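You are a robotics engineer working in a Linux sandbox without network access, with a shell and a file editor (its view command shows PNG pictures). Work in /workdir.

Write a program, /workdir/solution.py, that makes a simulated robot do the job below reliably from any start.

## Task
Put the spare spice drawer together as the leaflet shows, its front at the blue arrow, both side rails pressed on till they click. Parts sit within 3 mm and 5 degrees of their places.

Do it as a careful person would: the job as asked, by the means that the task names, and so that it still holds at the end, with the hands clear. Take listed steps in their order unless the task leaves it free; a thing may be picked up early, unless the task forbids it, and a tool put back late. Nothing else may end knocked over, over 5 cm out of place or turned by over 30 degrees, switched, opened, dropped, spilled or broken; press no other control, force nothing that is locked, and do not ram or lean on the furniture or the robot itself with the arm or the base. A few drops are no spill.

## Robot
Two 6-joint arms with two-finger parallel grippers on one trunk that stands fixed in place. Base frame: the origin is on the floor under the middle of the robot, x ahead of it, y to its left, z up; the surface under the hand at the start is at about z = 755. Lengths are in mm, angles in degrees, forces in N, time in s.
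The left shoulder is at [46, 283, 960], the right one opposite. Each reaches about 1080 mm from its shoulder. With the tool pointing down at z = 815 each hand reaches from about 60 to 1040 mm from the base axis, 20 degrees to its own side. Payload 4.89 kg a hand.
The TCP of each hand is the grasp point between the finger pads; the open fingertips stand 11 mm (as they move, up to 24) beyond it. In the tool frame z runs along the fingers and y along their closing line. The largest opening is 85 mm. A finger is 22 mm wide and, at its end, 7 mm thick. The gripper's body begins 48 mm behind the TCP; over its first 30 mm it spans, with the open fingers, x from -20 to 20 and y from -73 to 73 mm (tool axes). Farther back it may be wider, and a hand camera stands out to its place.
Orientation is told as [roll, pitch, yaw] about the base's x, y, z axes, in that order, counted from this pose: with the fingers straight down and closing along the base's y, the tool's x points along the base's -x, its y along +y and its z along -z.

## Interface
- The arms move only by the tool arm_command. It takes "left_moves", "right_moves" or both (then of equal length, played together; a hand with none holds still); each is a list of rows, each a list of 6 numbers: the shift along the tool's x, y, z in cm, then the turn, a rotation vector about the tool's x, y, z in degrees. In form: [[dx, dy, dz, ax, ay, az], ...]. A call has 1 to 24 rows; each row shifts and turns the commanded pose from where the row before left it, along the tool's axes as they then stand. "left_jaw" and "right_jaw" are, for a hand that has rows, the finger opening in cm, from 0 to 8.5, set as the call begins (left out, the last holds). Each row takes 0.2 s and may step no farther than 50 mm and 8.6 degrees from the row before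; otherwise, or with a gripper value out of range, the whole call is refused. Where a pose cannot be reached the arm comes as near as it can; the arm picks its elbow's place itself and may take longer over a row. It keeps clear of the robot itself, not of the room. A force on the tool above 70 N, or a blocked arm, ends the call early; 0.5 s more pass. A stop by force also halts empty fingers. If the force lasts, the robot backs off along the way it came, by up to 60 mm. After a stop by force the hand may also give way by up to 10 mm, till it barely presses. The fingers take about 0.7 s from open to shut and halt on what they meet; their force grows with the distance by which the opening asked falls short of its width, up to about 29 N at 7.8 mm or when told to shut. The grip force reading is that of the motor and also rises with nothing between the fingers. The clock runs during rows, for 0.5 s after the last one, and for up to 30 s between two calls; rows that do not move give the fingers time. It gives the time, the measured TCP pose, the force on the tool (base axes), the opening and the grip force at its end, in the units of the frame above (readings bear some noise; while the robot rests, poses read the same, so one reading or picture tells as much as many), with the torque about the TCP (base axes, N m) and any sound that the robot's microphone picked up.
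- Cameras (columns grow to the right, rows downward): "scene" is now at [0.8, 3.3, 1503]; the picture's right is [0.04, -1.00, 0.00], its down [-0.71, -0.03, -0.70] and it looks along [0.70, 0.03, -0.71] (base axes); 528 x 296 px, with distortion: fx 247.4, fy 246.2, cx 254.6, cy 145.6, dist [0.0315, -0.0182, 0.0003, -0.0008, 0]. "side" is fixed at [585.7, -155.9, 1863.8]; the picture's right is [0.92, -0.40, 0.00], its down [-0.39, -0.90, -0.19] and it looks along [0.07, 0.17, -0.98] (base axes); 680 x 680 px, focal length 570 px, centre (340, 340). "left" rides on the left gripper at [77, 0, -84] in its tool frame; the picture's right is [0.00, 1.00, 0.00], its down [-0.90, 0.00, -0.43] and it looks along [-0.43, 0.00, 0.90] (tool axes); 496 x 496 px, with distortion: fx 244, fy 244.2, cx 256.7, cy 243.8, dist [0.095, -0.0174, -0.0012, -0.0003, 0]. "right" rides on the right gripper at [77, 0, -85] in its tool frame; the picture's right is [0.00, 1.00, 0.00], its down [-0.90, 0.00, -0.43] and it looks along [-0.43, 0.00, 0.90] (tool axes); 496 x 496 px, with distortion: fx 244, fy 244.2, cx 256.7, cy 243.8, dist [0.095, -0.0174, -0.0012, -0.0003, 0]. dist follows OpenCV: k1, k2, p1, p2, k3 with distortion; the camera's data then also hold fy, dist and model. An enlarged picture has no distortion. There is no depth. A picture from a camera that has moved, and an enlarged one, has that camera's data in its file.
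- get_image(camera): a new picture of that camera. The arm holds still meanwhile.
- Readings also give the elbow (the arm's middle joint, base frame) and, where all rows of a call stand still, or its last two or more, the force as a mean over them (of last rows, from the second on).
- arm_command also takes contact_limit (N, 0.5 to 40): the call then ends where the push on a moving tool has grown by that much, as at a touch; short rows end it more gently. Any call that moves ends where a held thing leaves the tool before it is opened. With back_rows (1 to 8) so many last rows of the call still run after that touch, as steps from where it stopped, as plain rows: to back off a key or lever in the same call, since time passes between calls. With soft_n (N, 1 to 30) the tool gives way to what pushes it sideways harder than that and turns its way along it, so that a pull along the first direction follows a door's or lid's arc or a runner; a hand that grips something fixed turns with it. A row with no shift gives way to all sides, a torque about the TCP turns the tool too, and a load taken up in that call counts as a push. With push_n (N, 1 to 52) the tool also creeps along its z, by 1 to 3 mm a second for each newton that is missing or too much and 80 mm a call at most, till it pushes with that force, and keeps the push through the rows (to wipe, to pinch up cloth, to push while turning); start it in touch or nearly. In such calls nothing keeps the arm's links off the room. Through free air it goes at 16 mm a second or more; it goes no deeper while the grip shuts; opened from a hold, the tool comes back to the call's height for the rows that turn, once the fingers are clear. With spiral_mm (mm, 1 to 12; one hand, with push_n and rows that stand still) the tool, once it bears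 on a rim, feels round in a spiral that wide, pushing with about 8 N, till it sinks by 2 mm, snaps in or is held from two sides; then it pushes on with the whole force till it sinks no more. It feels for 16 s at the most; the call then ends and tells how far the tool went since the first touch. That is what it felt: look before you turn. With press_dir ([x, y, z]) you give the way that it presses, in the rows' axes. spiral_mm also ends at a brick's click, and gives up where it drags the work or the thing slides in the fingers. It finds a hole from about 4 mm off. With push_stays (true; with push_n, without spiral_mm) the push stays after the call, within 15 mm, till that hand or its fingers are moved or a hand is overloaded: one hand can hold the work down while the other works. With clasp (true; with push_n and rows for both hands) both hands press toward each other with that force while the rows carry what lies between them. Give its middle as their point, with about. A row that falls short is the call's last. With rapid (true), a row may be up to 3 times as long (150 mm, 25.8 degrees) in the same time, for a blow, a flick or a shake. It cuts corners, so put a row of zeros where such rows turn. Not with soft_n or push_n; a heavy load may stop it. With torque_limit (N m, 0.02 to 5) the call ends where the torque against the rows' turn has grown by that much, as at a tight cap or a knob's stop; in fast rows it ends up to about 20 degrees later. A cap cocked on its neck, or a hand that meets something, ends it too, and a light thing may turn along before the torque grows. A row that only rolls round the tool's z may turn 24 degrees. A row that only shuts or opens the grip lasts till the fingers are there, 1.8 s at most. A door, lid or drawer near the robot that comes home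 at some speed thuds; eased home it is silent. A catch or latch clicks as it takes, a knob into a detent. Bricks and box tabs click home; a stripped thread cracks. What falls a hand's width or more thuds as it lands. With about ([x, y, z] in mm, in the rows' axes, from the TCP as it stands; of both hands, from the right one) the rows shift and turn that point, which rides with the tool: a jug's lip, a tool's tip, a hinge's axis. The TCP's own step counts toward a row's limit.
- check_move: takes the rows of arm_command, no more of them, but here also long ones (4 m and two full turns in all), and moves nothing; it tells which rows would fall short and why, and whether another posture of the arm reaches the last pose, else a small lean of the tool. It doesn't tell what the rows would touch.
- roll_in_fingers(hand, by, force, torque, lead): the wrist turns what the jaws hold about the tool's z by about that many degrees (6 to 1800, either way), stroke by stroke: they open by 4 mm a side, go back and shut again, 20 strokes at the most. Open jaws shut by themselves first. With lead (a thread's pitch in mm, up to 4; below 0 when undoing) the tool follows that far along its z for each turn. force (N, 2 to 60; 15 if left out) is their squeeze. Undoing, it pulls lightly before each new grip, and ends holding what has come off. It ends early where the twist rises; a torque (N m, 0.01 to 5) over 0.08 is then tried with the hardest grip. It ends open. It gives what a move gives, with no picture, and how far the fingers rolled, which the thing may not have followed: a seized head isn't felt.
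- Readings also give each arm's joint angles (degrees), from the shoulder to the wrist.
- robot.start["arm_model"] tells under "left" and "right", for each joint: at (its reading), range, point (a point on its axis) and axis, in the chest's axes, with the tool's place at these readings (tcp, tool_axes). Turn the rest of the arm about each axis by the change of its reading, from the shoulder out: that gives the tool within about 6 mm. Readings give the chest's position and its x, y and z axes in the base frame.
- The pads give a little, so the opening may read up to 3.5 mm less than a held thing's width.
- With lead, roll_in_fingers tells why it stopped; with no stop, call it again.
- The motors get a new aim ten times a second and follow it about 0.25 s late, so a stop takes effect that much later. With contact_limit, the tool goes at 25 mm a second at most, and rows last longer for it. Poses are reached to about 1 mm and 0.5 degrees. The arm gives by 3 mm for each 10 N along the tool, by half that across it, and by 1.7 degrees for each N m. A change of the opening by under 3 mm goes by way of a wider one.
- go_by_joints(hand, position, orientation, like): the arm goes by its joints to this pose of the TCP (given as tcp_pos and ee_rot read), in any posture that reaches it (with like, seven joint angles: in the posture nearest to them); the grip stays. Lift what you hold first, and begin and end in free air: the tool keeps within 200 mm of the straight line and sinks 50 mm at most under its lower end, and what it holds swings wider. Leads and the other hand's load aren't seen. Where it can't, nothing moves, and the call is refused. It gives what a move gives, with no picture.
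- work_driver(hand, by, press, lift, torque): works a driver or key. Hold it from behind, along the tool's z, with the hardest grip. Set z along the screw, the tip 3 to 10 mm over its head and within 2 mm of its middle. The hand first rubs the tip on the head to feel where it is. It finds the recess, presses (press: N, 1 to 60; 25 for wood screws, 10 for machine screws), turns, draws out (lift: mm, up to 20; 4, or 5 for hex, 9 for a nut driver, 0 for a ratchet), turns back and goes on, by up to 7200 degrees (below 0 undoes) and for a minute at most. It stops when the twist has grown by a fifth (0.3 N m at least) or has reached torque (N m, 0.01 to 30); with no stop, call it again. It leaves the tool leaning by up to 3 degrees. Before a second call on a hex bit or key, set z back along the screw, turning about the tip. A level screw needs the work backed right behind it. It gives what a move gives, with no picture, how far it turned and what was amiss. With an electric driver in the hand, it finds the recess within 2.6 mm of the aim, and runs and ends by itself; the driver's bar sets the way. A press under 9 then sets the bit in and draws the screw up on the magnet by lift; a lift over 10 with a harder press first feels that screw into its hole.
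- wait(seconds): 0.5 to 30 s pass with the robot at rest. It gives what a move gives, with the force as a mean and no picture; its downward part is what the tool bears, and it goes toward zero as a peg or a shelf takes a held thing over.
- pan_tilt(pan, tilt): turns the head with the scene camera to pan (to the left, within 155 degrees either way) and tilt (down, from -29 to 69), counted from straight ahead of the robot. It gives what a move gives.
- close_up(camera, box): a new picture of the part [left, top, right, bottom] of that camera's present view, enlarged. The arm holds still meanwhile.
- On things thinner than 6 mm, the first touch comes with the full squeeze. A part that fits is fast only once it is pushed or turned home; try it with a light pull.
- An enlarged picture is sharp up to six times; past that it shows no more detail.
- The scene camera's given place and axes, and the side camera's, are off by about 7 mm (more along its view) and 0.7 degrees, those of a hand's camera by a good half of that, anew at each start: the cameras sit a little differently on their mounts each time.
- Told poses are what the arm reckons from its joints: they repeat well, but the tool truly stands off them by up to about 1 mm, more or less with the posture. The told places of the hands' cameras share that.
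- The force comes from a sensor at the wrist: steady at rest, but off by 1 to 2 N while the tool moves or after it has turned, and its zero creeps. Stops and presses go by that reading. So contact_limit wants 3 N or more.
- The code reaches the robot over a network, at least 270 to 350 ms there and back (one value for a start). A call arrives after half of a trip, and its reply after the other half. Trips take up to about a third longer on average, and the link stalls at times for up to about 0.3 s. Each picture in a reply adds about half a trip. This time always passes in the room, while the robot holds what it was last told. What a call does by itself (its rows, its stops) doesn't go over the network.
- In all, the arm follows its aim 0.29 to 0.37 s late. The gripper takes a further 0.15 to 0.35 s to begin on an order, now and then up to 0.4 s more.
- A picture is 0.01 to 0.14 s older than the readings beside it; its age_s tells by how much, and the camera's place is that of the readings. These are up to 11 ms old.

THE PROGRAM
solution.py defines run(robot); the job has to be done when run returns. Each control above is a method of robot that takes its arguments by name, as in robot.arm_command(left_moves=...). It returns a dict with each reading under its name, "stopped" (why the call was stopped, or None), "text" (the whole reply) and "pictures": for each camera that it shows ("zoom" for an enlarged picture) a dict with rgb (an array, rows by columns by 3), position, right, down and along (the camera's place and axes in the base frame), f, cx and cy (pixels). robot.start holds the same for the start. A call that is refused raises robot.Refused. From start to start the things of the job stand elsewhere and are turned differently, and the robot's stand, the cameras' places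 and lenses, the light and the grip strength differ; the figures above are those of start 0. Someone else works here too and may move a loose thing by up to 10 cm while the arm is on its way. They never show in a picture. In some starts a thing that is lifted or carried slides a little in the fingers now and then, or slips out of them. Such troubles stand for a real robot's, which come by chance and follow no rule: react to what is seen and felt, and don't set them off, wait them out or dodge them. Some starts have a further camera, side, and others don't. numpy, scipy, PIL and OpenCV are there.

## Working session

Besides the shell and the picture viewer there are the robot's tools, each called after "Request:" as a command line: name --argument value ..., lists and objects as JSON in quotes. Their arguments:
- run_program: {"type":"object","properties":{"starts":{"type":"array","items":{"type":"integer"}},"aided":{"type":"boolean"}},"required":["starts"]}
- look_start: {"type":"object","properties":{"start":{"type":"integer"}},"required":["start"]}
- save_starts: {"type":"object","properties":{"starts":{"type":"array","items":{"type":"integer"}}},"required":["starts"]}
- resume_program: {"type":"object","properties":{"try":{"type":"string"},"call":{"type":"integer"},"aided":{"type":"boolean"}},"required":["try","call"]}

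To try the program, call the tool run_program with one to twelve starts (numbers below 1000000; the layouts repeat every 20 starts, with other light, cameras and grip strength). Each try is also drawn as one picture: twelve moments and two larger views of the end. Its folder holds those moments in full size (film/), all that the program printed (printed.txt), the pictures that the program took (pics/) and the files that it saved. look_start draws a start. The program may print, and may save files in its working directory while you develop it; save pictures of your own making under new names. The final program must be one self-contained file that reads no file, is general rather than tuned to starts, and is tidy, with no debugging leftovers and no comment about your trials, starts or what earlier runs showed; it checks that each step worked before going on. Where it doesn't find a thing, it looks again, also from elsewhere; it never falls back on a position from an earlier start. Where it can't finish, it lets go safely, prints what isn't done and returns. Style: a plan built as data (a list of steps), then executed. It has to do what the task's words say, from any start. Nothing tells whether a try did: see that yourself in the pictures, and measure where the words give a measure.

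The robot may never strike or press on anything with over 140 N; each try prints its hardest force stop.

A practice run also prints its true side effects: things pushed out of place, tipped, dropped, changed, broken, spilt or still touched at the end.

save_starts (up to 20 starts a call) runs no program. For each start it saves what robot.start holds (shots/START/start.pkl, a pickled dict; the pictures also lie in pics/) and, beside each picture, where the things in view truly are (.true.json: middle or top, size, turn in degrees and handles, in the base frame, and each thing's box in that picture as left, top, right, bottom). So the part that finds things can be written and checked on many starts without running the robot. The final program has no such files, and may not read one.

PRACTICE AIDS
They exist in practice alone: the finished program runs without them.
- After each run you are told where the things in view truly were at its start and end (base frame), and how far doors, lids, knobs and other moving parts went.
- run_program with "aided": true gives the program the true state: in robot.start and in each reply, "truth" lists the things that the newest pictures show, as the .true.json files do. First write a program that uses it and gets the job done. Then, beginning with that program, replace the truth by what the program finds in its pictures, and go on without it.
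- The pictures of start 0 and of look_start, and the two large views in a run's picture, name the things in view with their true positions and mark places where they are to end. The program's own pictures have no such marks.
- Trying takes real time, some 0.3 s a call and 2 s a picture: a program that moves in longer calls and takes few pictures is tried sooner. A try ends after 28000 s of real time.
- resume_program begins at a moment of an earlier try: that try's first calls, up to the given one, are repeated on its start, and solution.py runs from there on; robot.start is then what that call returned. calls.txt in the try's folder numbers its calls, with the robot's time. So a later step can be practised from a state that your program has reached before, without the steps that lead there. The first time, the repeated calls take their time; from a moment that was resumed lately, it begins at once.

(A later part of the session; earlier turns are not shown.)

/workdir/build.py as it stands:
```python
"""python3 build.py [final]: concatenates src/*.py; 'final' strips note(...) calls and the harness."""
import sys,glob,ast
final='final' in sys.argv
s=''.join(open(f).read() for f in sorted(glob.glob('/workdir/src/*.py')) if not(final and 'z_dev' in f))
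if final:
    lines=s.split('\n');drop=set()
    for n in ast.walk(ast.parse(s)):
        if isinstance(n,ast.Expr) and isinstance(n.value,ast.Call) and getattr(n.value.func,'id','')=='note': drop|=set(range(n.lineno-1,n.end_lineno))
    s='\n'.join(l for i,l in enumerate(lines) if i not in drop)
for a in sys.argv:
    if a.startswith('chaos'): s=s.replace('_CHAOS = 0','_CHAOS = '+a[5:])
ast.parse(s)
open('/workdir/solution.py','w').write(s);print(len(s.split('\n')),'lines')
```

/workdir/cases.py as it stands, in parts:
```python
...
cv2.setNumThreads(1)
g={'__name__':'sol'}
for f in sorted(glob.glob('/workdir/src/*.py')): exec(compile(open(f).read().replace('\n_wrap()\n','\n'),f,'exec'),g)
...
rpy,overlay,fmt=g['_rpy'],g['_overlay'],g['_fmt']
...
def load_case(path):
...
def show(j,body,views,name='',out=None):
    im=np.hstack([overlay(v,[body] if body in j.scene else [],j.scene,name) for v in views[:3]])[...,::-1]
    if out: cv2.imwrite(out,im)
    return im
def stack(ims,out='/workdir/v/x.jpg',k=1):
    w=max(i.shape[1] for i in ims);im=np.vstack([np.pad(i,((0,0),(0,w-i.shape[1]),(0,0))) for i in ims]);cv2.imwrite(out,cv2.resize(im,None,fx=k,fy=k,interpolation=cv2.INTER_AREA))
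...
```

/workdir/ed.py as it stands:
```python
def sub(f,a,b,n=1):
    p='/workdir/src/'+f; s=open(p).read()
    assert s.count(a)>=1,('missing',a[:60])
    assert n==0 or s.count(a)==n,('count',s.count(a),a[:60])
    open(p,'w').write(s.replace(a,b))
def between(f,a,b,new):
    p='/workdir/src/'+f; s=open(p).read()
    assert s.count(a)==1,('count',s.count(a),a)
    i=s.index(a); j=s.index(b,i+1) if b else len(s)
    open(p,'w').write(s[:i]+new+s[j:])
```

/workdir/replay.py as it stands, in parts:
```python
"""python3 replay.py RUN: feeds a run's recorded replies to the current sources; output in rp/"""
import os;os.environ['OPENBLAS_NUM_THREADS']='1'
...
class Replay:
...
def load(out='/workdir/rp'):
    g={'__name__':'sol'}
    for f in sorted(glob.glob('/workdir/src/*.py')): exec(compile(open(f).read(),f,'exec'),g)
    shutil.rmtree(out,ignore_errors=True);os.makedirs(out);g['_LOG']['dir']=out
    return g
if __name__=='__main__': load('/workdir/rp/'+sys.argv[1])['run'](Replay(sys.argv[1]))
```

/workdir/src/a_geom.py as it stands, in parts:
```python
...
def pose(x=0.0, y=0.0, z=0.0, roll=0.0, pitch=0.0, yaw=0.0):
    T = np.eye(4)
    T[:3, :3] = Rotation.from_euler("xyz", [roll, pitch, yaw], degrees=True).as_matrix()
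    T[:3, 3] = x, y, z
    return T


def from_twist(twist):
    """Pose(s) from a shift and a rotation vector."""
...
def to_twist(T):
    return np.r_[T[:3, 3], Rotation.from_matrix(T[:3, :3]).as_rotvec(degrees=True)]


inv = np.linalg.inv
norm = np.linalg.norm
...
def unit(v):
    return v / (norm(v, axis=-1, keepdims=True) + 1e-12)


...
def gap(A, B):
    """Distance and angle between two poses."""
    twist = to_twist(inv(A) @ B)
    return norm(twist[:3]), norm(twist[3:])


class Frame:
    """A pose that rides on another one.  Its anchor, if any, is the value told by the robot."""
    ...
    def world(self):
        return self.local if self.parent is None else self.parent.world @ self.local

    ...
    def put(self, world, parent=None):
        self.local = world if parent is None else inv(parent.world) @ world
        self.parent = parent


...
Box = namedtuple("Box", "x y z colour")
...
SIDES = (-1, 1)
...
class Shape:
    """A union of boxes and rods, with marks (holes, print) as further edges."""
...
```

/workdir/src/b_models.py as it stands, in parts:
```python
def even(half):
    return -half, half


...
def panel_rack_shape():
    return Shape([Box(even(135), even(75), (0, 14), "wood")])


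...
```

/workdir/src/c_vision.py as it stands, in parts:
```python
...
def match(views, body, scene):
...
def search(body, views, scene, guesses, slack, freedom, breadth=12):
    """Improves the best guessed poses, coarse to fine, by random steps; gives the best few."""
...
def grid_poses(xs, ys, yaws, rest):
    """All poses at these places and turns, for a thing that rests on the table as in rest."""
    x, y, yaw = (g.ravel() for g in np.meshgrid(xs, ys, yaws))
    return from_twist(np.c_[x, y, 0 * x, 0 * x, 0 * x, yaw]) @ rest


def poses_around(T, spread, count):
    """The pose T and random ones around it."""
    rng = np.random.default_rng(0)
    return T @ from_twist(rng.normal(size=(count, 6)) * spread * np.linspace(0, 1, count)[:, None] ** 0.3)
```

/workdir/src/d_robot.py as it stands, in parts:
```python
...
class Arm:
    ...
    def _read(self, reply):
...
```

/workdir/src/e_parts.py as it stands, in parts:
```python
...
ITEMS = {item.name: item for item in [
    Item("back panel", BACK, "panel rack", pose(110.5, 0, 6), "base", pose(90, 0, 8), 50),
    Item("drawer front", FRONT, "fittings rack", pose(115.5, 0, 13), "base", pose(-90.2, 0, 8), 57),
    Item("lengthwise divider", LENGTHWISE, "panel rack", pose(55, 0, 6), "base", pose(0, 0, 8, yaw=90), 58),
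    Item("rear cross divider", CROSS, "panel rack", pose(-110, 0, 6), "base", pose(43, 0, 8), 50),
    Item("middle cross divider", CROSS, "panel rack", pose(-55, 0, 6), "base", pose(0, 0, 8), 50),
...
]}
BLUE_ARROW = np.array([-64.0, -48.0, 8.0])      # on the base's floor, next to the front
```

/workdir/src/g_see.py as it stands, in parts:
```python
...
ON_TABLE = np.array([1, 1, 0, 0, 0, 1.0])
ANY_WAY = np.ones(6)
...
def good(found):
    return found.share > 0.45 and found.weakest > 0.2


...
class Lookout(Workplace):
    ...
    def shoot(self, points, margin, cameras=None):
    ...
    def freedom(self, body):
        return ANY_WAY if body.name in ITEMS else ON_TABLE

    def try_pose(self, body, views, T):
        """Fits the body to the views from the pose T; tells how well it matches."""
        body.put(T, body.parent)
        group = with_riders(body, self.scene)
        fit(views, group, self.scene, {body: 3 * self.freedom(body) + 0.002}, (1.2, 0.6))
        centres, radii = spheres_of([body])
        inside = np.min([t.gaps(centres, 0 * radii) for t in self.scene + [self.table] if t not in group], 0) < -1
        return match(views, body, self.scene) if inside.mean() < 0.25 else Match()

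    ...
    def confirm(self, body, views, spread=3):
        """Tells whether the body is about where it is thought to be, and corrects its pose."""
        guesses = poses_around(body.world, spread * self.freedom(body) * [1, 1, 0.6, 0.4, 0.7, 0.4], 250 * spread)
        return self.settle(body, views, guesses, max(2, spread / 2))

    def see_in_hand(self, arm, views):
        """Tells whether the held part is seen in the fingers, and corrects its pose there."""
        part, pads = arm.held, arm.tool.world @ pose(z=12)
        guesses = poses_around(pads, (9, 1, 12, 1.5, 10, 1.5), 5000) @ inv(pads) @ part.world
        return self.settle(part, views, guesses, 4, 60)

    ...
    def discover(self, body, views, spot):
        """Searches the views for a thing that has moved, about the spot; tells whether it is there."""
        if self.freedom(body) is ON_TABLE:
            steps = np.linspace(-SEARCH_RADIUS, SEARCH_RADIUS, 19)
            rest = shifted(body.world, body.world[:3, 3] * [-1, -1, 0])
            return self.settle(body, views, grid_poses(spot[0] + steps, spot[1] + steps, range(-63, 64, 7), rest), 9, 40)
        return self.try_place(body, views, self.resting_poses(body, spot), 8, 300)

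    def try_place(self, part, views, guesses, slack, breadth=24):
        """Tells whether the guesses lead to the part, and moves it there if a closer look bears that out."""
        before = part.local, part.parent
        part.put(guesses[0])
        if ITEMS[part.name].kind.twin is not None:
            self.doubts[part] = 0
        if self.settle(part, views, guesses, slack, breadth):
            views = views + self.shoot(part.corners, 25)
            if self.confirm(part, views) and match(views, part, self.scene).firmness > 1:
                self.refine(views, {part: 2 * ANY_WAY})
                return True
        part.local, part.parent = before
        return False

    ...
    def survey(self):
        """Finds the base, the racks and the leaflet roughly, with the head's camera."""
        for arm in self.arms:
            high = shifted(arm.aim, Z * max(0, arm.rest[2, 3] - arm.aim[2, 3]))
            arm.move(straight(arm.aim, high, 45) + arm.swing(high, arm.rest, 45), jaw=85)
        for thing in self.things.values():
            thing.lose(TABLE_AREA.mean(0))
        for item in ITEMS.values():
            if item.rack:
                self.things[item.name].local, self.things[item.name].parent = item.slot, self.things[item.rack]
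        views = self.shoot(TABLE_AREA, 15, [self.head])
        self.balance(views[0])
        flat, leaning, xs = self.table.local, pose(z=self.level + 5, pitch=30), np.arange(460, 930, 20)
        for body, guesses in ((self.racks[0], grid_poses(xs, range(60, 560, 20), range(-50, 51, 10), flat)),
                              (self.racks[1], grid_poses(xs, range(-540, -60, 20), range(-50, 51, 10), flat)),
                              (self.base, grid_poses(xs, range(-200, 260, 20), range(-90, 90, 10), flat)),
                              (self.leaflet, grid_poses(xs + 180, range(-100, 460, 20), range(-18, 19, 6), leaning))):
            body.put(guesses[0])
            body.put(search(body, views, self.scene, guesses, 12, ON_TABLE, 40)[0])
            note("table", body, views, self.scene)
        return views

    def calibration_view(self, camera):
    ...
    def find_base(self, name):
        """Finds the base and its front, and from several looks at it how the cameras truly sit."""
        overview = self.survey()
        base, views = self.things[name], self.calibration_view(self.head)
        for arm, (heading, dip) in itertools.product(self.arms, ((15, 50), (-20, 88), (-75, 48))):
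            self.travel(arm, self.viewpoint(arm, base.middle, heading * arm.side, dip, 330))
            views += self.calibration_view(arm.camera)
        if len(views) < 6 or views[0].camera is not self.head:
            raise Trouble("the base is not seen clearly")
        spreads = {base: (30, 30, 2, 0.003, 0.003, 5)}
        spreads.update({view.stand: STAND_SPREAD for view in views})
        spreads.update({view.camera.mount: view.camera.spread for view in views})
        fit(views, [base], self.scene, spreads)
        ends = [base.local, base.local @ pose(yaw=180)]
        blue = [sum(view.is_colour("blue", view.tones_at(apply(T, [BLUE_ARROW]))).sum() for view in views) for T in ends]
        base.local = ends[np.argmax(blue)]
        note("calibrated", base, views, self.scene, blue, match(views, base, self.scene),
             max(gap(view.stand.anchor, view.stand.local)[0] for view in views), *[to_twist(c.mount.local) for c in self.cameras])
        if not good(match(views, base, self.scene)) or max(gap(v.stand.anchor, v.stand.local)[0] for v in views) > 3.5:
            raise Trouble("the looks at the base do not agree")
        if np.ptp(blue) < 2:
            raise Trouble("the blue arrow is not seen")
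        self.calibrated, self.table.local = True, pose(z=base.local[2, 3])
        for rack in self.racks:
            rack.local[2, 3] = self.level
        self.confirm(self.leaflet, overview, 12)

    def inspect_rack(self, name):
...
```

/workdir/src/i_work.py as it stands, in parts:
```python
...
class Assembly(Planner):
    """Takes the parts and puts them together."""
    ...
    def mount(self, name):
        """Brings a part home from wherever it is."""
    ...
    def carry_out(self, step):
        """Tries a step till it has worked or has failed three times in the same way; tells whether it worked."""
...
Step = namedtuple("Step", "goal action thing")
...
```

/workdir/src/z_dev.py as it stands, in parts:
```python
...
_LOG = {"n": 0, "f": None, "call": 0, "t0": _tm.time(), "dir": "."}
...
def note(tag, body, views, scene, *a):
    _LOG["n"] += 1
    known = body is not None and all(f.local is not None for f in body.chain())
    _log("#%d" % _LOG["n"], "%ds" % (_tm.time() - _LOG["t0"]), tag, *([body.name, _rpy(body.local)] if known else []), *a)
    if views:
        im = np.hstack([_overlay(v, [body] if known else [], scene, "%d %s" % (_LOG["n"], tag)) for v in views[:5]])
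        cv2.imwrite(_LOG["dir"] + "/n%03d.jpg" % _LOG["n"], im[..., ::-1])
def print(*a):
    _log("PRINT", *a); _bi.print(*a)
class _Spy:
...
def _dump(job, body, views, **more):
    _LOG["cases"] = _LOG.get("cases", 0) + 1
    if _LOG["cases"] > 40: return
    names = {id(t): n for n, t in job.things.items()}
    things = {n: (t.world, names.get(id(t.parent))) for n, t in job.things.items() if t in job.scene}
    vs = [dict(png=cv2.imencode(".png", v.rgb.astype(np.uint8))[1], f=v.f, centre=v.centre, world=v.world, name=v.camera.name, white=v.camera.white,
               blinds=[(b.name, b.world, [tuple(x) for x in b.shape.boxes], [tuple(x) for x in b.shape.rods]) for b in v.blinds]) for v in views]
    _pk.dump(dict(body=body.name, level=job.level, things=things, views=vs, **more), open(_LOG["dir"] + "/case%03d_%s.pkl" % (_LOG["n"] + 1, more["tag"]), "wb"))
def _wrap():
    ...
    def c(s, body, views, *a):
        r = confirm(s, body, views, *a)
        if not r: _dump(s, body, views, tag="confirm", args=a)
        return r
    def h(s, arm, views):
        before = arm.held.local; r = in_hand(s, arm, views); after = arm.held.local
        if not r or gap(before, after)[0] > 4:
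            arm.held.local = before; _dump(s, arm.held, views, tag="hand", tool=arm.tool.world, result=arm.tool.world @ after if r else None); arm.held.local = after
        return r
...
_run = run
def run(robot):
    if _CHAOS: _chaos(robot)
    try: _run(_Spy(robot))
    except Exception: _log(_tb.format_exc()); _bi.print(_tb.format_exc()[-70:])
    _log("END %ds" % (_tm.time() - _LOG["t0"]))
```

View /workdir/v/x.jpg

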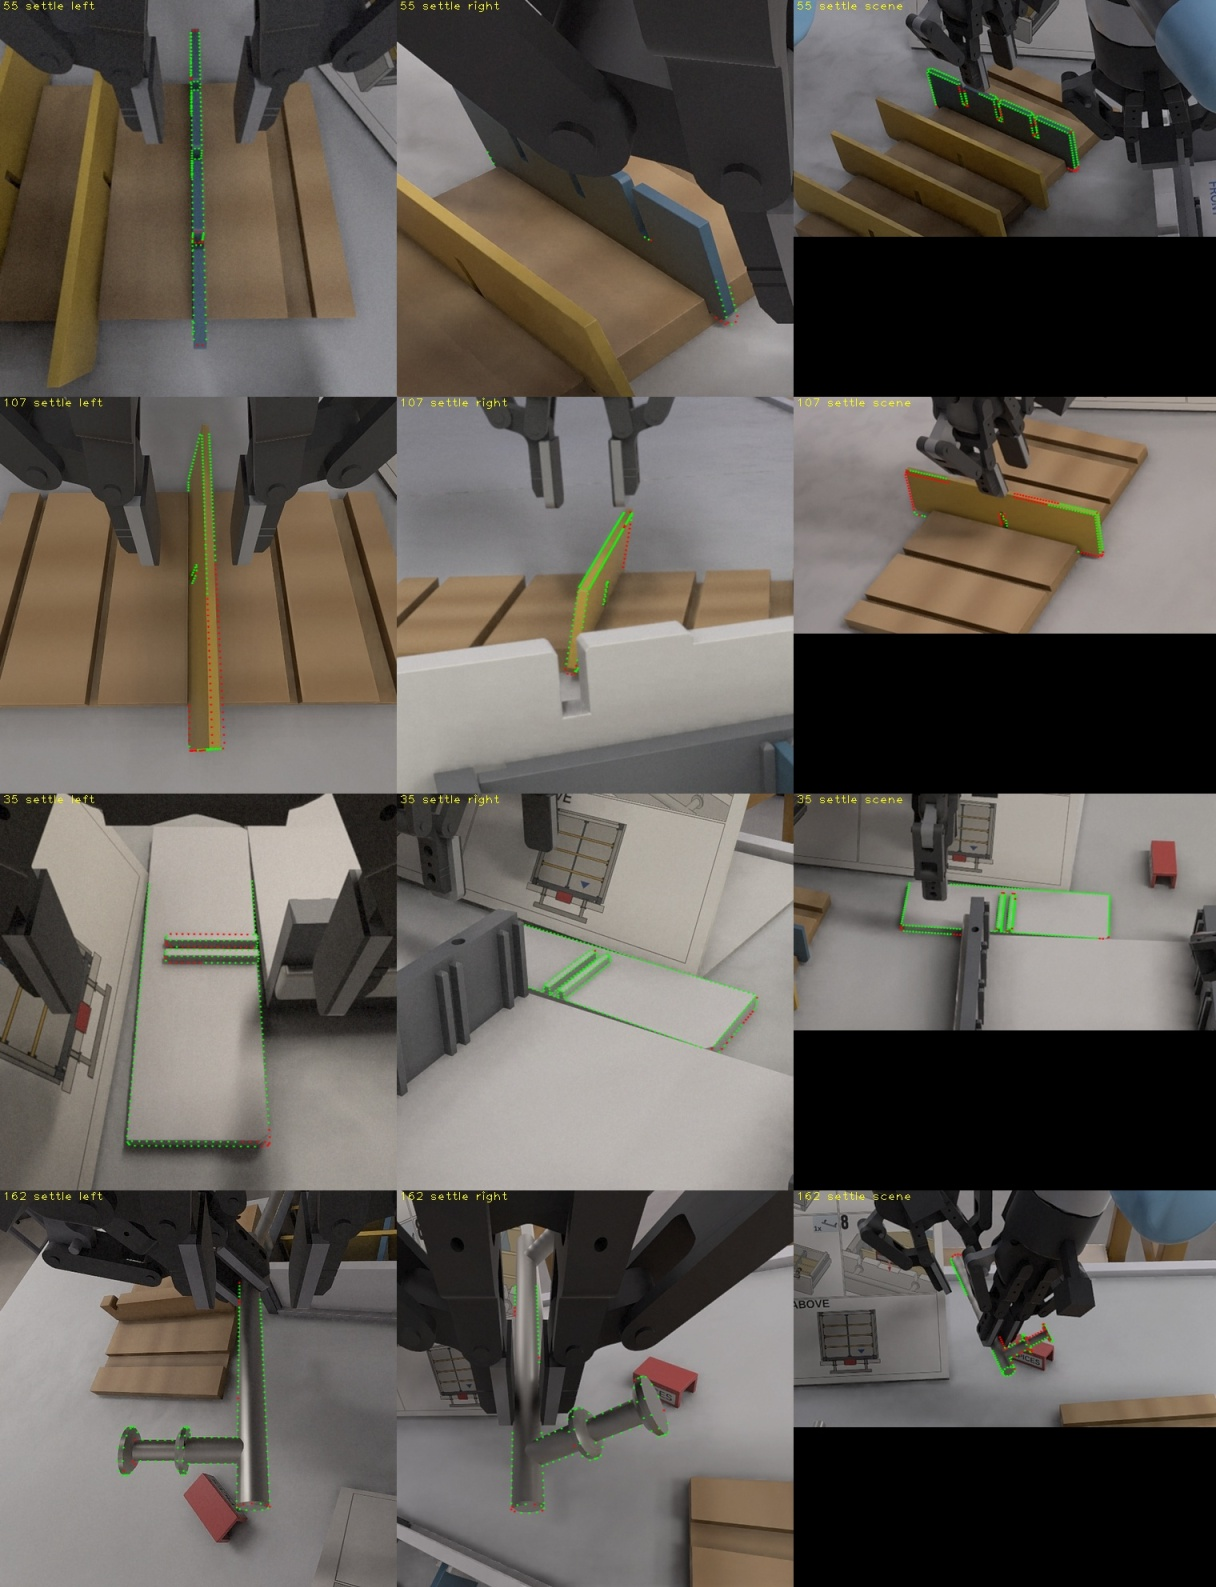

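```bash
cd /workdir && cp -r src old/src_013 && python3 - <<'E'
from ed import *
sub('z_dev.py','if _LOG["cases"] > 40: return','if _LOG["cases"] > 40 and not _LOG.get("all"): return')
sub('z_dev.py','if not r: _dump(s, body','if not r or _LOG.get("all"): _dump(s, body')
sub('z_dev.py','if not r or gap(before, after)[0] > 4:','if not r or gap(before, after)[0] > 4 or _LOG.get("all"):')
s=open('replay.py').read()
s=s.replace("if __name__=='__main__': load('/workdir/rp/'+sys.argv[1])['run'](Replay(sys.argv[1]))","if __name__=='__main__':\n    g=load('/workdir/rp/'+sys.argv[1]);g['_LOG']['all']='all' in sys.argv;g['_CHAOS']=next((int(a[5:]) for a in sys.argv if a.startswith('chaos')),0);g['run'](Replay(sys.argv[1]))")
open('replay.py','w').write(s)
E
(timeout 570 python3 replay.py 013_start27 all chaos1 2>&1 | tail -3 | cut -c1-200 & timeout 570 python3 replay.py 013_start25 all chaos1 2>&1 | tail -3 | cut -c1-200; wait); ls rp/013_start27 | grep -c case;  ls rp/013_start25 | grep -c case
```

```text
While trying to fit the label clip: the part has left the left hand
While trying to fit the label clip: the label clip is not where it was
The drawer is put together.
While trying to fit the lengthwise divider: the lengthwise divider is not where it was
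While trying to fit the label clip: the part has left the right hand
The drawer is put together.
102
106
```

```bash
cd /workdir && mkdir -p cb && for s in 25 27; do for f in rp/013_start$s/case*; do cp $f cb/s${s}_$(basename $f | sed 's/case//'); done; done; python3 - <<'E'
from ed import *
sub('g_see.py','inside.mean() < 0.25','inside.mean() < 0.4')
E
cat > bench.py <<'E'
"""python3 bench.py confirm|hand [step]: perturbs recorded cases and counts recoveries"""
from cases import *
from multiprocessing import Pool
import zlib,warnings;warnings.simplefilter('ignore')
def one(p):
    c,j,b,v=load_case(p);rng=np.random.default_rng(zlib.crc32(p.encode()))
    if c['tag']=='hand':
        if c['result'] is None: return
        b.put(c['result'])
    if b.name not in ITEMS and rng.random()>.25 or b.name=='leaflet': return
    ref=b.world;m0=j.try_pose(b,v,ref);ref=b.world;C=b.corners
    if not good(m0): return
    t=time.time()
    if c['tag']=='confirm':
        b.put(ref@from_twist(np.r_[unit(rng.normal(size=3)*[1,1,.4])*4,rng.normal(size=3)*[.7,2,1.2]]*j.freedom(b)),b.parent);ok=j.confirm(b,v)
    else:
        arm=j.arms[0];arm.tool=Frame(c['tool']);arm.held=b;P=c['tool']@pose(z=12)
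        b.put(P@from_twist(rng.normal(size=6)*[7,.3,7,.5,6,.5])@inv(P)@ref,arm.tool);ok=j.see_in_hand(arm,v)
    m=match(v,b,j.scene);e=norm(b.corners-C,axis=1).max()
    return p[3:10],b.name[:12],ok,e,m0,m,to_twist(inv(ref)@b.world),time.time()-t
if __name__=='__main__':
    R=[r for r in Pool(2).map(one,sorted(glob.glob('cb/*_%s.pkl'%sys.argv[1]))[::int((sys.argv+[1])[2])],1) if r]
    bad=[r for r in R if not r[2] or r[3]>1.5 and r[5].share+r[5].weakest/3<r[4].share+r[4].weakest/3-.03]
    for r in bad: print(r[0],r[1],r[2],'%.1f'%r[3],fmt(r[4]),fmt(r[5]),r[6].round(1))
    print(len(bad),'bad of',len(R),'; off but as good:',sum(r[3]>1.5 for r in R)-len(bad),'; %.1fs each'%np.mean([r[7] for r in R]))
E
python3 bench.py confirm; python3 bench.py hand
```

```text
Traceback (most recent call last):
  File "/workdir/bench.py", line 22, in <module>
    R=[r for r in Pool(2).map(one,sorted(glob.glob('cb/*_%s.pkl'%sys.argv[1]))[::int((sys.argv+[1])[2])],1) if r]
                  ~~~~~~~~~~~^^^^^^^^^^^^^^^^^^^^^^^^^^^^^^^^^^^^^^^^^^^^^^^^^^^^^^^^^^^^^^^^^^^^^^^^^^^^^^
multiprocessing.pool.MaybeEncodingError: Error sending result: '[('s25_017', 'lengthwise d', np.True_, np.float64(0.22467704224494559), Match(share=np.float64(0.7241198359842489), weakest=np.float64(0.5566287439052982), firmness=np.float64(1.320432124304929), evidence=np.float64(191.12198913180262)), Match(share=np.float64(0.7230683823387172), weakest=np.float64(0.5599645082518444), firmness=np.float64(1.3537507854289963), evidence=np.float64(191.05658904646756)), array([ 0.06,  0.04,  0.08,  0.08, -0.13,  0.02]), 0.1173698902130127)]'. Reason: 'PicklingError("Can't pickle <class 'sol.Match'>: import of module 'sol' failed")'
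Traceback (most recent call last):
  File "/workdir/bench.py", line 22, in <module>
    R=[r for r in Pool(2).map(one,sorted(glob.glob('cb/*_%s.pkl'%sys.argv[1]))[::int((sys.argv+[1])[2])],1) if r]
                  ~~~~~~~~~~~^^^^^^^^^^^^^^^^^^^^^^^^^^^^^^^^^^^^^^^^^^^^^^^^^^^^^^^^^^^^^^^^^^^^^^^^^^^^^^
multiprocessing.pool.MaybeEncodingError: Error sending result: '[('s25_032', 'back panel', np.True_, np.float64(0.10060133833935267), Match(share=np.float64(0.7490993954774176), weakest=np.float64(0.6376056223813429), firmness=np.float64(5.098401586300164), evidence=np.float64(218.1634982522346)), Match(share=np.float64(0.7515734377925992), weakest=np.float64(0.6395307217087546), firmness=np.float64(5.089992498506857), evidence=np.float64(220.91996567051027)), array([-0.02,  0.  ,  0.01,  0.01,  0.07, -0.03]), 4.346357345581055)]'. Reason: 'PicklingError("Can't pickle <class 'sol.Match'>: import of module 'sol' failed")'
```

```bash
cd /workdir && sed -i "s/^g={'__name__':'sol'}/sys.modules['sol']=types.ModuleType('sol');g=sys.modules['sol'].__dict__/" cases.py && sed -i 's/firmness > 1:/firmness > 0.4:/' src/g_see.py; python3 bench.py confirm; python3 bench.py hand
```

```text
s25_187 label clip True 1.6 M(0.79 0.52) M(0.76 0.46) [-0.   0.8  0.   0.3  0.2 -2.5]
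1 bad of 75 ; off but as good: 6 ; 2.7s each
0 bad of 69 ; off but as good: 2 ; 3.7s each
```

```bash
cd /workdir && ls cb | grep s27_10; cat > t6.py <<'E'
from cases import *
c,j,b,v=load_case('cb/s27_108_confirm.pkl');ims=[]
for x in (-3,-1.5,0,1.5):
  for z in (4.5,6):
    m=j.try_pose(b,v,j.racks[0].world@pose(x,0,z));print(x,z,fmt(m),m.evidence,rpy(b.local))
j.try_pose(b,v,j.racks[0].world@pose(-1.5,0,6));ims.append(show(j,b,v));ims.append(show(j,j.racks[0],v));stack(ims,k=.9)
E
python3 t6.py; grep -E "#(10[89]|11[0-4]) " runs/013_start27/log.txt | cut -c1-160;  grep -E "settle panel rack" runs/013_start27/log.txt | cut -c1-160
```

```text
s27_102_hand.pkl
s27_103_confirm.pkl
s27_108_confirm.pkl
s27_109_confirm.pkl
-3 4.5 M(0.22 0.08) -127.9691652274137 [-4.1   0.55  3.62  0.05  2.23  0.06]
-3 6 M(0.22 0.10) -126.91646378714645 [-3.19  1.57  9.47  1.26  1.15  0.41]
-1.5 4.5 M(0.23 0.07) -128.3348927075304 [ 1.13 -0.1   3.37  0.27 -4.17 -0.  ]
-1.5 6 M(0.22 0.08) -127.36108652089709 [-0.1  -0.05  6.24 -0.51 -2.52  0.04]
0 4.5 M(0.43 0.24) 23.542996523427973 [ 1.32  0.41  3.17  0.05  0.62 -0.07]
0 6 M(0.33 0.21) -44.75319732984394 [-0.12 -0.52  5.23 -1.14  2.69 -0.19]
1.5 4.5 M(0.42 0.24) 19.719197242179064 [ 1.42  0.26  3.11  0.05  0.5  -0.06]
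1.5 6 M(0.42 0.21) 17.19811488160815 [ 1.18  0.32  3.5  -0.15  0.87 -0.05]
#108 1389s settle base [680.91 -8.36 755.55 -0.02 -0.01 -85.35] True M(0.68 0.39) M(0.68 0.39) M(0.68 0.39) M(0.39 0.15)
#109 1402s settle panel rack [654.88 394.70 755.40 -0.00 0.00 -15.80] False M(0.58 0.16) M(0.51 0.29) M(0.58 0.16) M(0.51 0.23)
#110 1425s settle panel rack [655.42 393.41 755.40 -0.00 0.00 -15.70] True M(0.54 0.25) M(0.47 0.26) M(0.48 0.27)
#111 1442s settle front cross divider [-2.80 0.90 5.64 -0.03 11.84 0.13] True M(0.80 0.50)
#112 1442s hold front cross divider left 18 [0.00 -22.00 42.41 127.28 -127.28 0.00]
#113 1454s settle front cross divider [-3.74 1.32 5.94 -0.07 11.59 0.07] True M(0.91 0.58)
#114 1488s settle front cross divider [-20.71 0.87 42.34 -179.94 0.24 -90.16] True M(0.85 0.61)
#14 187s settle panel rack [654.61 394.79 755.40 -0.00 0.00 -15.71] True M(0.23 0.08) M(0.84 0.64) M(0.57 0.22) M(0.46 0.08)
#109 1402s settle panel rack [654.88 394.70 755.40 -0.00 0.00 -15.80] False M(0.58 0.16) M(0.51 0.29) M(0.58 0.16) M(0.51 0.23)
#110 1425s settle panel rack [655.42 393.41 755.40 -0.00 0.00 -15.70] True M(0.54 0.25) M(0.47 0.26) M(0.48 0.27)
```

View /workdir/v/x.jpg

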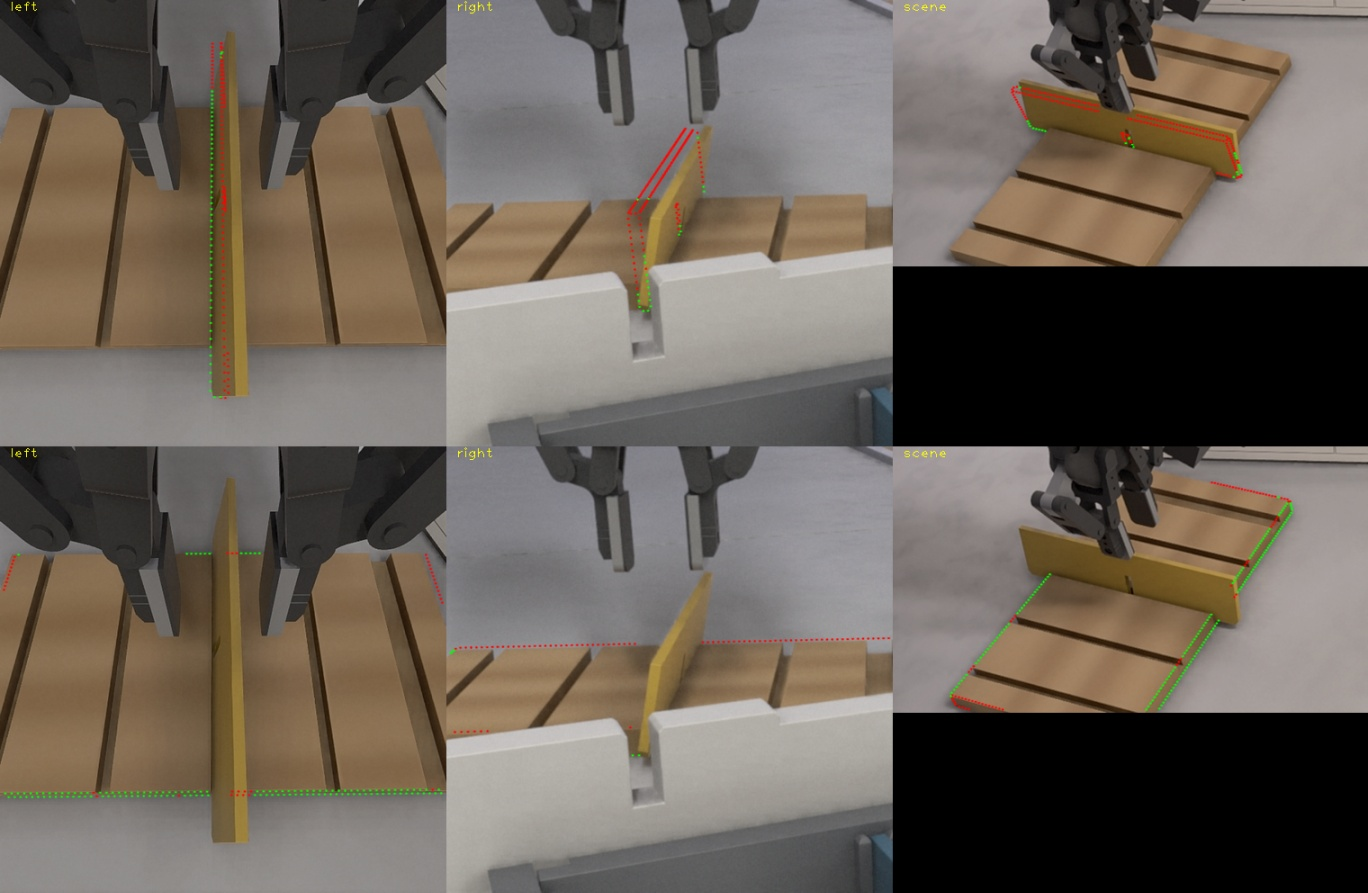

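```bash
cd /workdir && python3 - <<'E'
from ed import *
between('b_models.py','def panel_rack_shape','def fittings_rack_shape','''def panel_rack_shape():
    grooves = [(-110, 3.3), (-55, 3.3), (0, 3.3), (55, 3.3), (108, 7.3)]
    stops = [-135] + [x + half * s for x, half in grooves for s in SIDES] + [135]
    return Shape([Box(stops[i:i + 2], even(75), (0, 6 if i % 2 else 14), "wood") for i in range(11)])


''')
E
cat > t6.py <<'E'
from cases import *
ims=[]
for p,T in (('cb/s25_014_confirm.pkl',pose(921,332,760,pitch=30,yaw=1)),(glob.glob('runs/013_start23/case*discover.pkl')[0],pose(721,271,760,pitch=30,yaw=1)),(glob.glob('runs/013_start22/case*discover.pkl')[0],pose(828,200,760,pitch=30,yaw=-1))):
    c,j,b,v=load_case(p);b=j.leaflet;b.put(T)
    if len(v)>1:
        b.put(search(b,v,j.scene,poses_around(T,(6,6,6,1,1,1),2000),4,ANY_WAY)[0]);print(fmt(j.try_pose(b,v,b.world)),rpy(b.world),j.level,fmt(j.try_pose(j.racks[0],v,j.racks[0].world)))
    ims.append(show(j,b,v))
ims[0]=cv2.resize(ims[0][:296],None,fx=2,fy=2)
stack(ims,k=.9)
E
python3 t6.py
```

```text
M(0.67 0.40) [723.4  268.73 764.48  -1.54  28.07  -0.16] 754.7868204759692 M(0.00 0.40)
M(0.74 0.55) [830.15 199.82 760.65  -0.02  30.27  -1.13] 755.1216011926488 M(0.68 0.47)
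```

View /workdir/v/x.jpg

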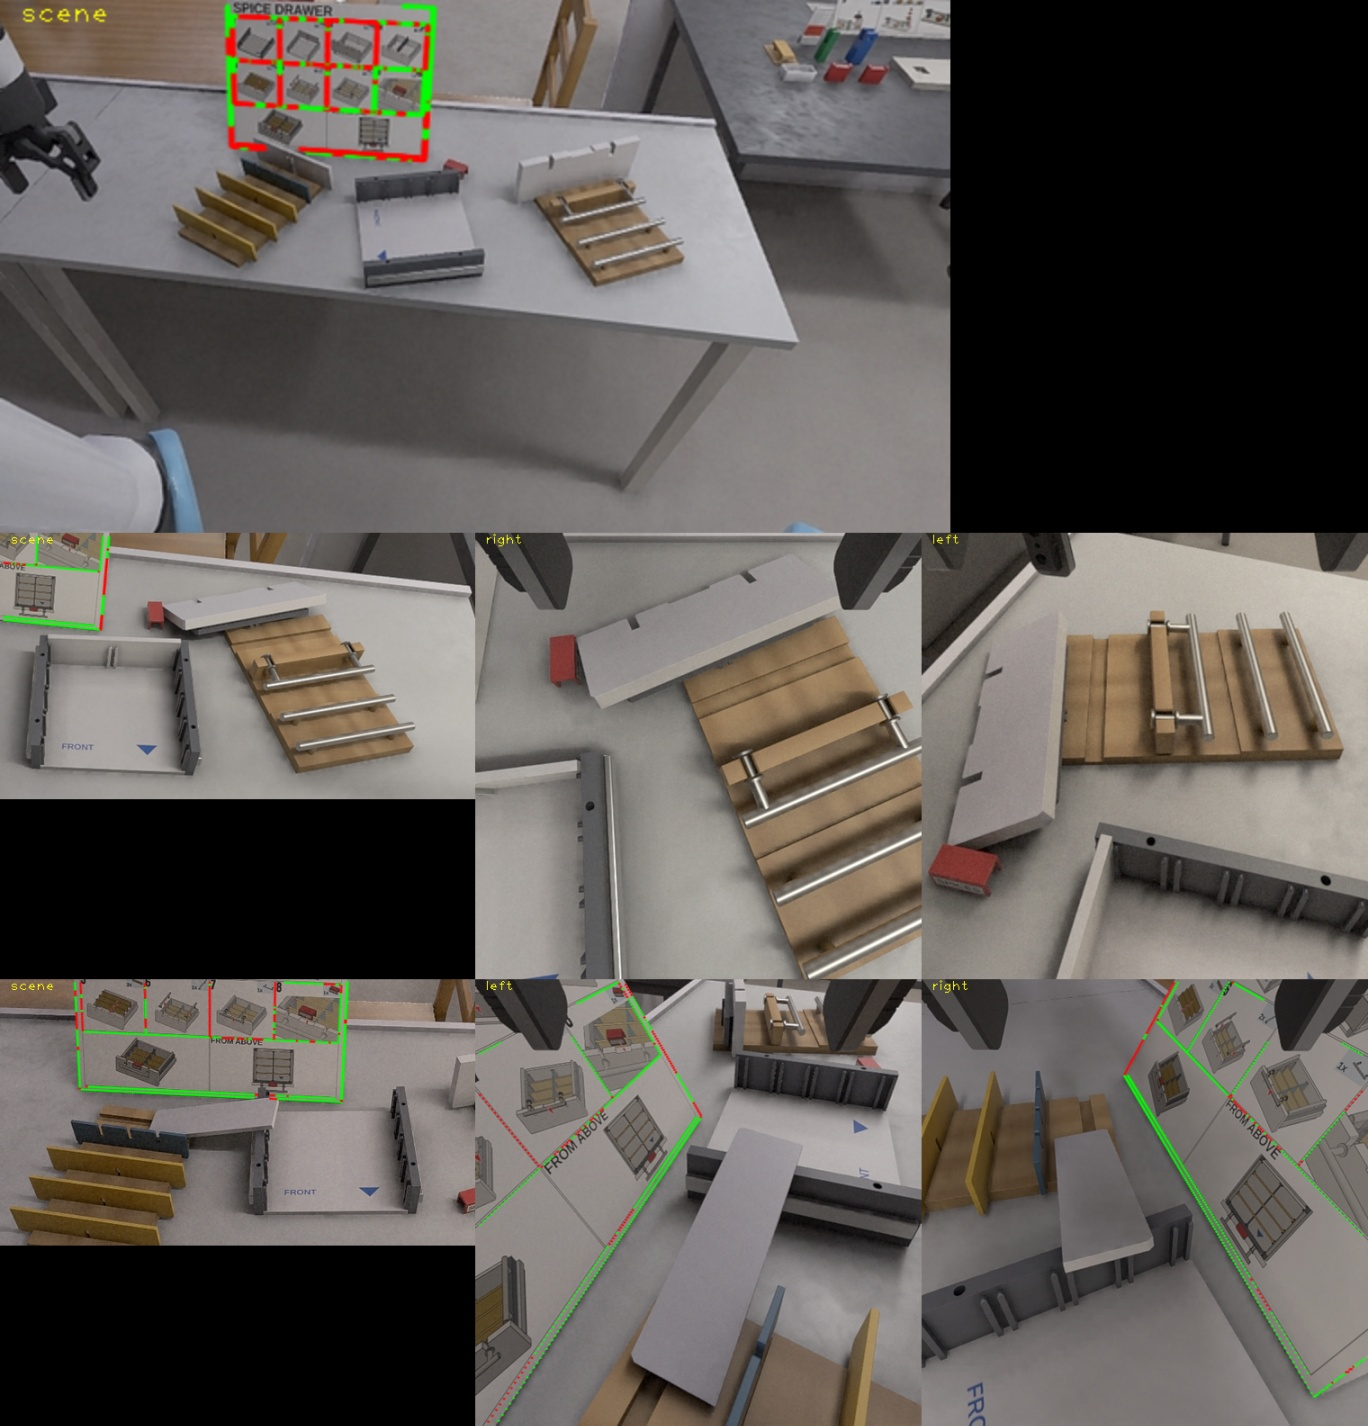

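```bash
cd /workdir && python3 - <<'E'
from ed import *
f='g_see.py'
sub(f,'''            note("table", body, views, self.scene)
        return views
''','''            note("table", body, views, self.scene)
''')
sub(f,'''        overview = self.survey()
''','''        self.survey()
        leaflet_views = self.shoot(self.leaflet.corners, 40, [self.head])
''')
sub(f,'''        self.confirm(self.leaflet, overview, 12)
''','''        xs, ys = self.leaflet.local[:2, 3:] + np.arange(-48, 49, 6)
        guesses = grid_poses(xs, ys, range(-18, 19, 2), self.table.local @ LEAFLET_STANCE)
        self.leaflet.put(search(self.leaflet, leaflet_views, self.scene, guesses, 4, ON_TABLE, 40)[0])
        note("leaflet", self.leaflet, leaflet_views, self.scene, match(leaflet_views, self.leaflet, self.scene))
''')
sub(f,'pose(z=self.level + 5, pitch=30)','self.table.local @ LEAFLET_STANCE')
sub('e_parts.py','''BLUE_ARROW =''','''LEAFLET_STANCE = pose(z=5, pitch=30)
BLUE_ARROW =''')
sub('z_dev.py','''_CHAOS = 0
''','''_RESUME = None
def _states():
    stock = Assembly.take_stock
    def t(s, name):
        names = {id(t): n for n, t in s.things.items()}
        st = dict(things={n: (t.local, names.get(id(t.parent)), t.last_seen) for n, t in s.things.items()}, level=s.level, clicked=s.clicked,
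                  cams=[(c.mount.local, c.white) for c in s.cameras], held=[a.held and a.held.name for a in s.arms], aims=[a.aim for a in s.arms], name=name,
                  start={**s.robot.start, "truth": [], "pictures": {c: {**p, "rgb": np.zeros(p["rgb"].shape[:2] + (0,))} for c, p in s.robot.start["pictures"].items()}})
        _pk.dump(st, open(_LOG["dir"] + "/state%03d.pkl" % _LOG["call"], "wb"))
        return stock(s, name)
    Assembly.take_stock = t
def _restore(robot, st, cls=None):
    now, robot.start = robot.start, st["start"]; s = (cls or Assembly)(robot)
    for n, (local, parent, seen) in st["things"].items(): t = s.things[n]; t.local, t.parent, t.last_seen = local, s.things.get(parent), seen
    s.table.local, s.clicked, s.calibrated = pose(z=st["level"]), st["clicked"], True
    for c, (m, w) in zip(s.cameras, st["cams"]): c.mount.local, c.white = m, w
    for a, h, aim in zip(s.arms, st["held"], st["aims"]): a.held = s.things.get(h); a._read(now); a.aim = aim
    return s
def _resume(robot):
    import base64, zlib
    sts = _pk.loads(zlib.decompress(base64.b64decode(_RESUME)))
    st = min(sts, key=lambda st: sum(norm(T[:3, 3] - robot.start[h + "_tcp_pos"]) for T, h in zip(st["aims"], ("left", "right"))))
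    s = _restore(robot, st)
    if "_experiment" in globals(): return _experiment(s)
    print("resumed:", s.carry_out(Step("fit", Assembly.mount, st["name"])), s.carry_out(Step("withdraw", Assembly.withdraw, None)))
_CHAOS = 0
''')
sub('z_dev.py','''    try: _run(_Spy(robot))''','''    _states()
    try: (_resume if _RESUME else _run)(_Spy(robot))''')
s=open('build.py').read()
s=s.replace("ast.parse(s)\nopen","""    if a.endswith('.py') and a!='build.py': s+=open(a).read()
if any(a.endswith('.pkl') for a in sys.argv):
    import pickle,zlib,base64
    s=s.replace('_RESUME = None','_RESUME = %r'%base64.b64encode(zlib.compress(pickle.dumps([pickle.load(open(a,'rb')) for a in sys.argv if a.endswith('.pkl')]))))
ast.parse(s)
open""")
open('build.py','w').write(s)
s=open('replay.py').read()
s=s.replace("for f in sorted(glob.glob('/workdir/src/*.py')):","for f in sorted(glob.glob('/workdir/'+os.environ.get('SRC','src')+'/[a-y]*.py'))+['/workdir/src/z_dev.py']:")
open('replay.py','w').write(s)
E
export SRC=old/src_013; (for s in 20 23 30; do timeout 560 python3 replay.py 013_start$s chaos1 >/dev/null 2>&1; done & for s in 21 24; do timeout 560 python3 replay.py 013_start$s chaos1 >/dev/null 2>&1; done ; wait); ls rp/013*/state*; sed -n 55,62p runs/013_start20/calls.txt | cut -c1-150
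```

```text
Still running in the background as job /tmp/bash_jobs.1000/fa655fc02625 (pid 6117).
```

```bash
cd /workdir; wc -l src/*.py; ls rp/ | tail -20; for d in rp/013_*; do echo $d $(ls $d | grep state | tr '\n' ' '); done; cat /tmp/bash_jobs.1000/fa655fc02625/rc; ps aux | grep python | grep -v grep | head
```

```text
   286 src/a_geom.py
   103 src/b_models.py
   366 src/c_vision.py
   181 src/d_robot.py
    87 src/e_parts.py
   143 src/f_place.py
   278 src/g_see.py
   160 src/h_hold.py
   333 src/i_work.py
   127 src/z_dev.py
  2064 total
012_start19
012_start4
012_start5
012_start9
013_start20
013_start21
013_start23
013_start24
013_start25
013_start27
013_start30
log.txt
rp/013_start20 state040.pkl state119.pkl state132.pkl state142.pkl
rp/013_start21 state040.pkl state108.pkl state121.pkl state131.pkl
rp/013_start23 state040.pkl state058.pkl state123.pkl state136.pkl state146.pkl
rp/013_start24 state071.pkl state089.pkl state104.pkl
rp/013_start25
rp/013_start27
rp/013_start30 state101.pkl state122.pkl state316.pkl state341.pkl
agent     6136  0.0  0.0   7696  3296 ?        S    08:26   0:00 timeout 560 python3 replay.py 013_start30 chaos1
```

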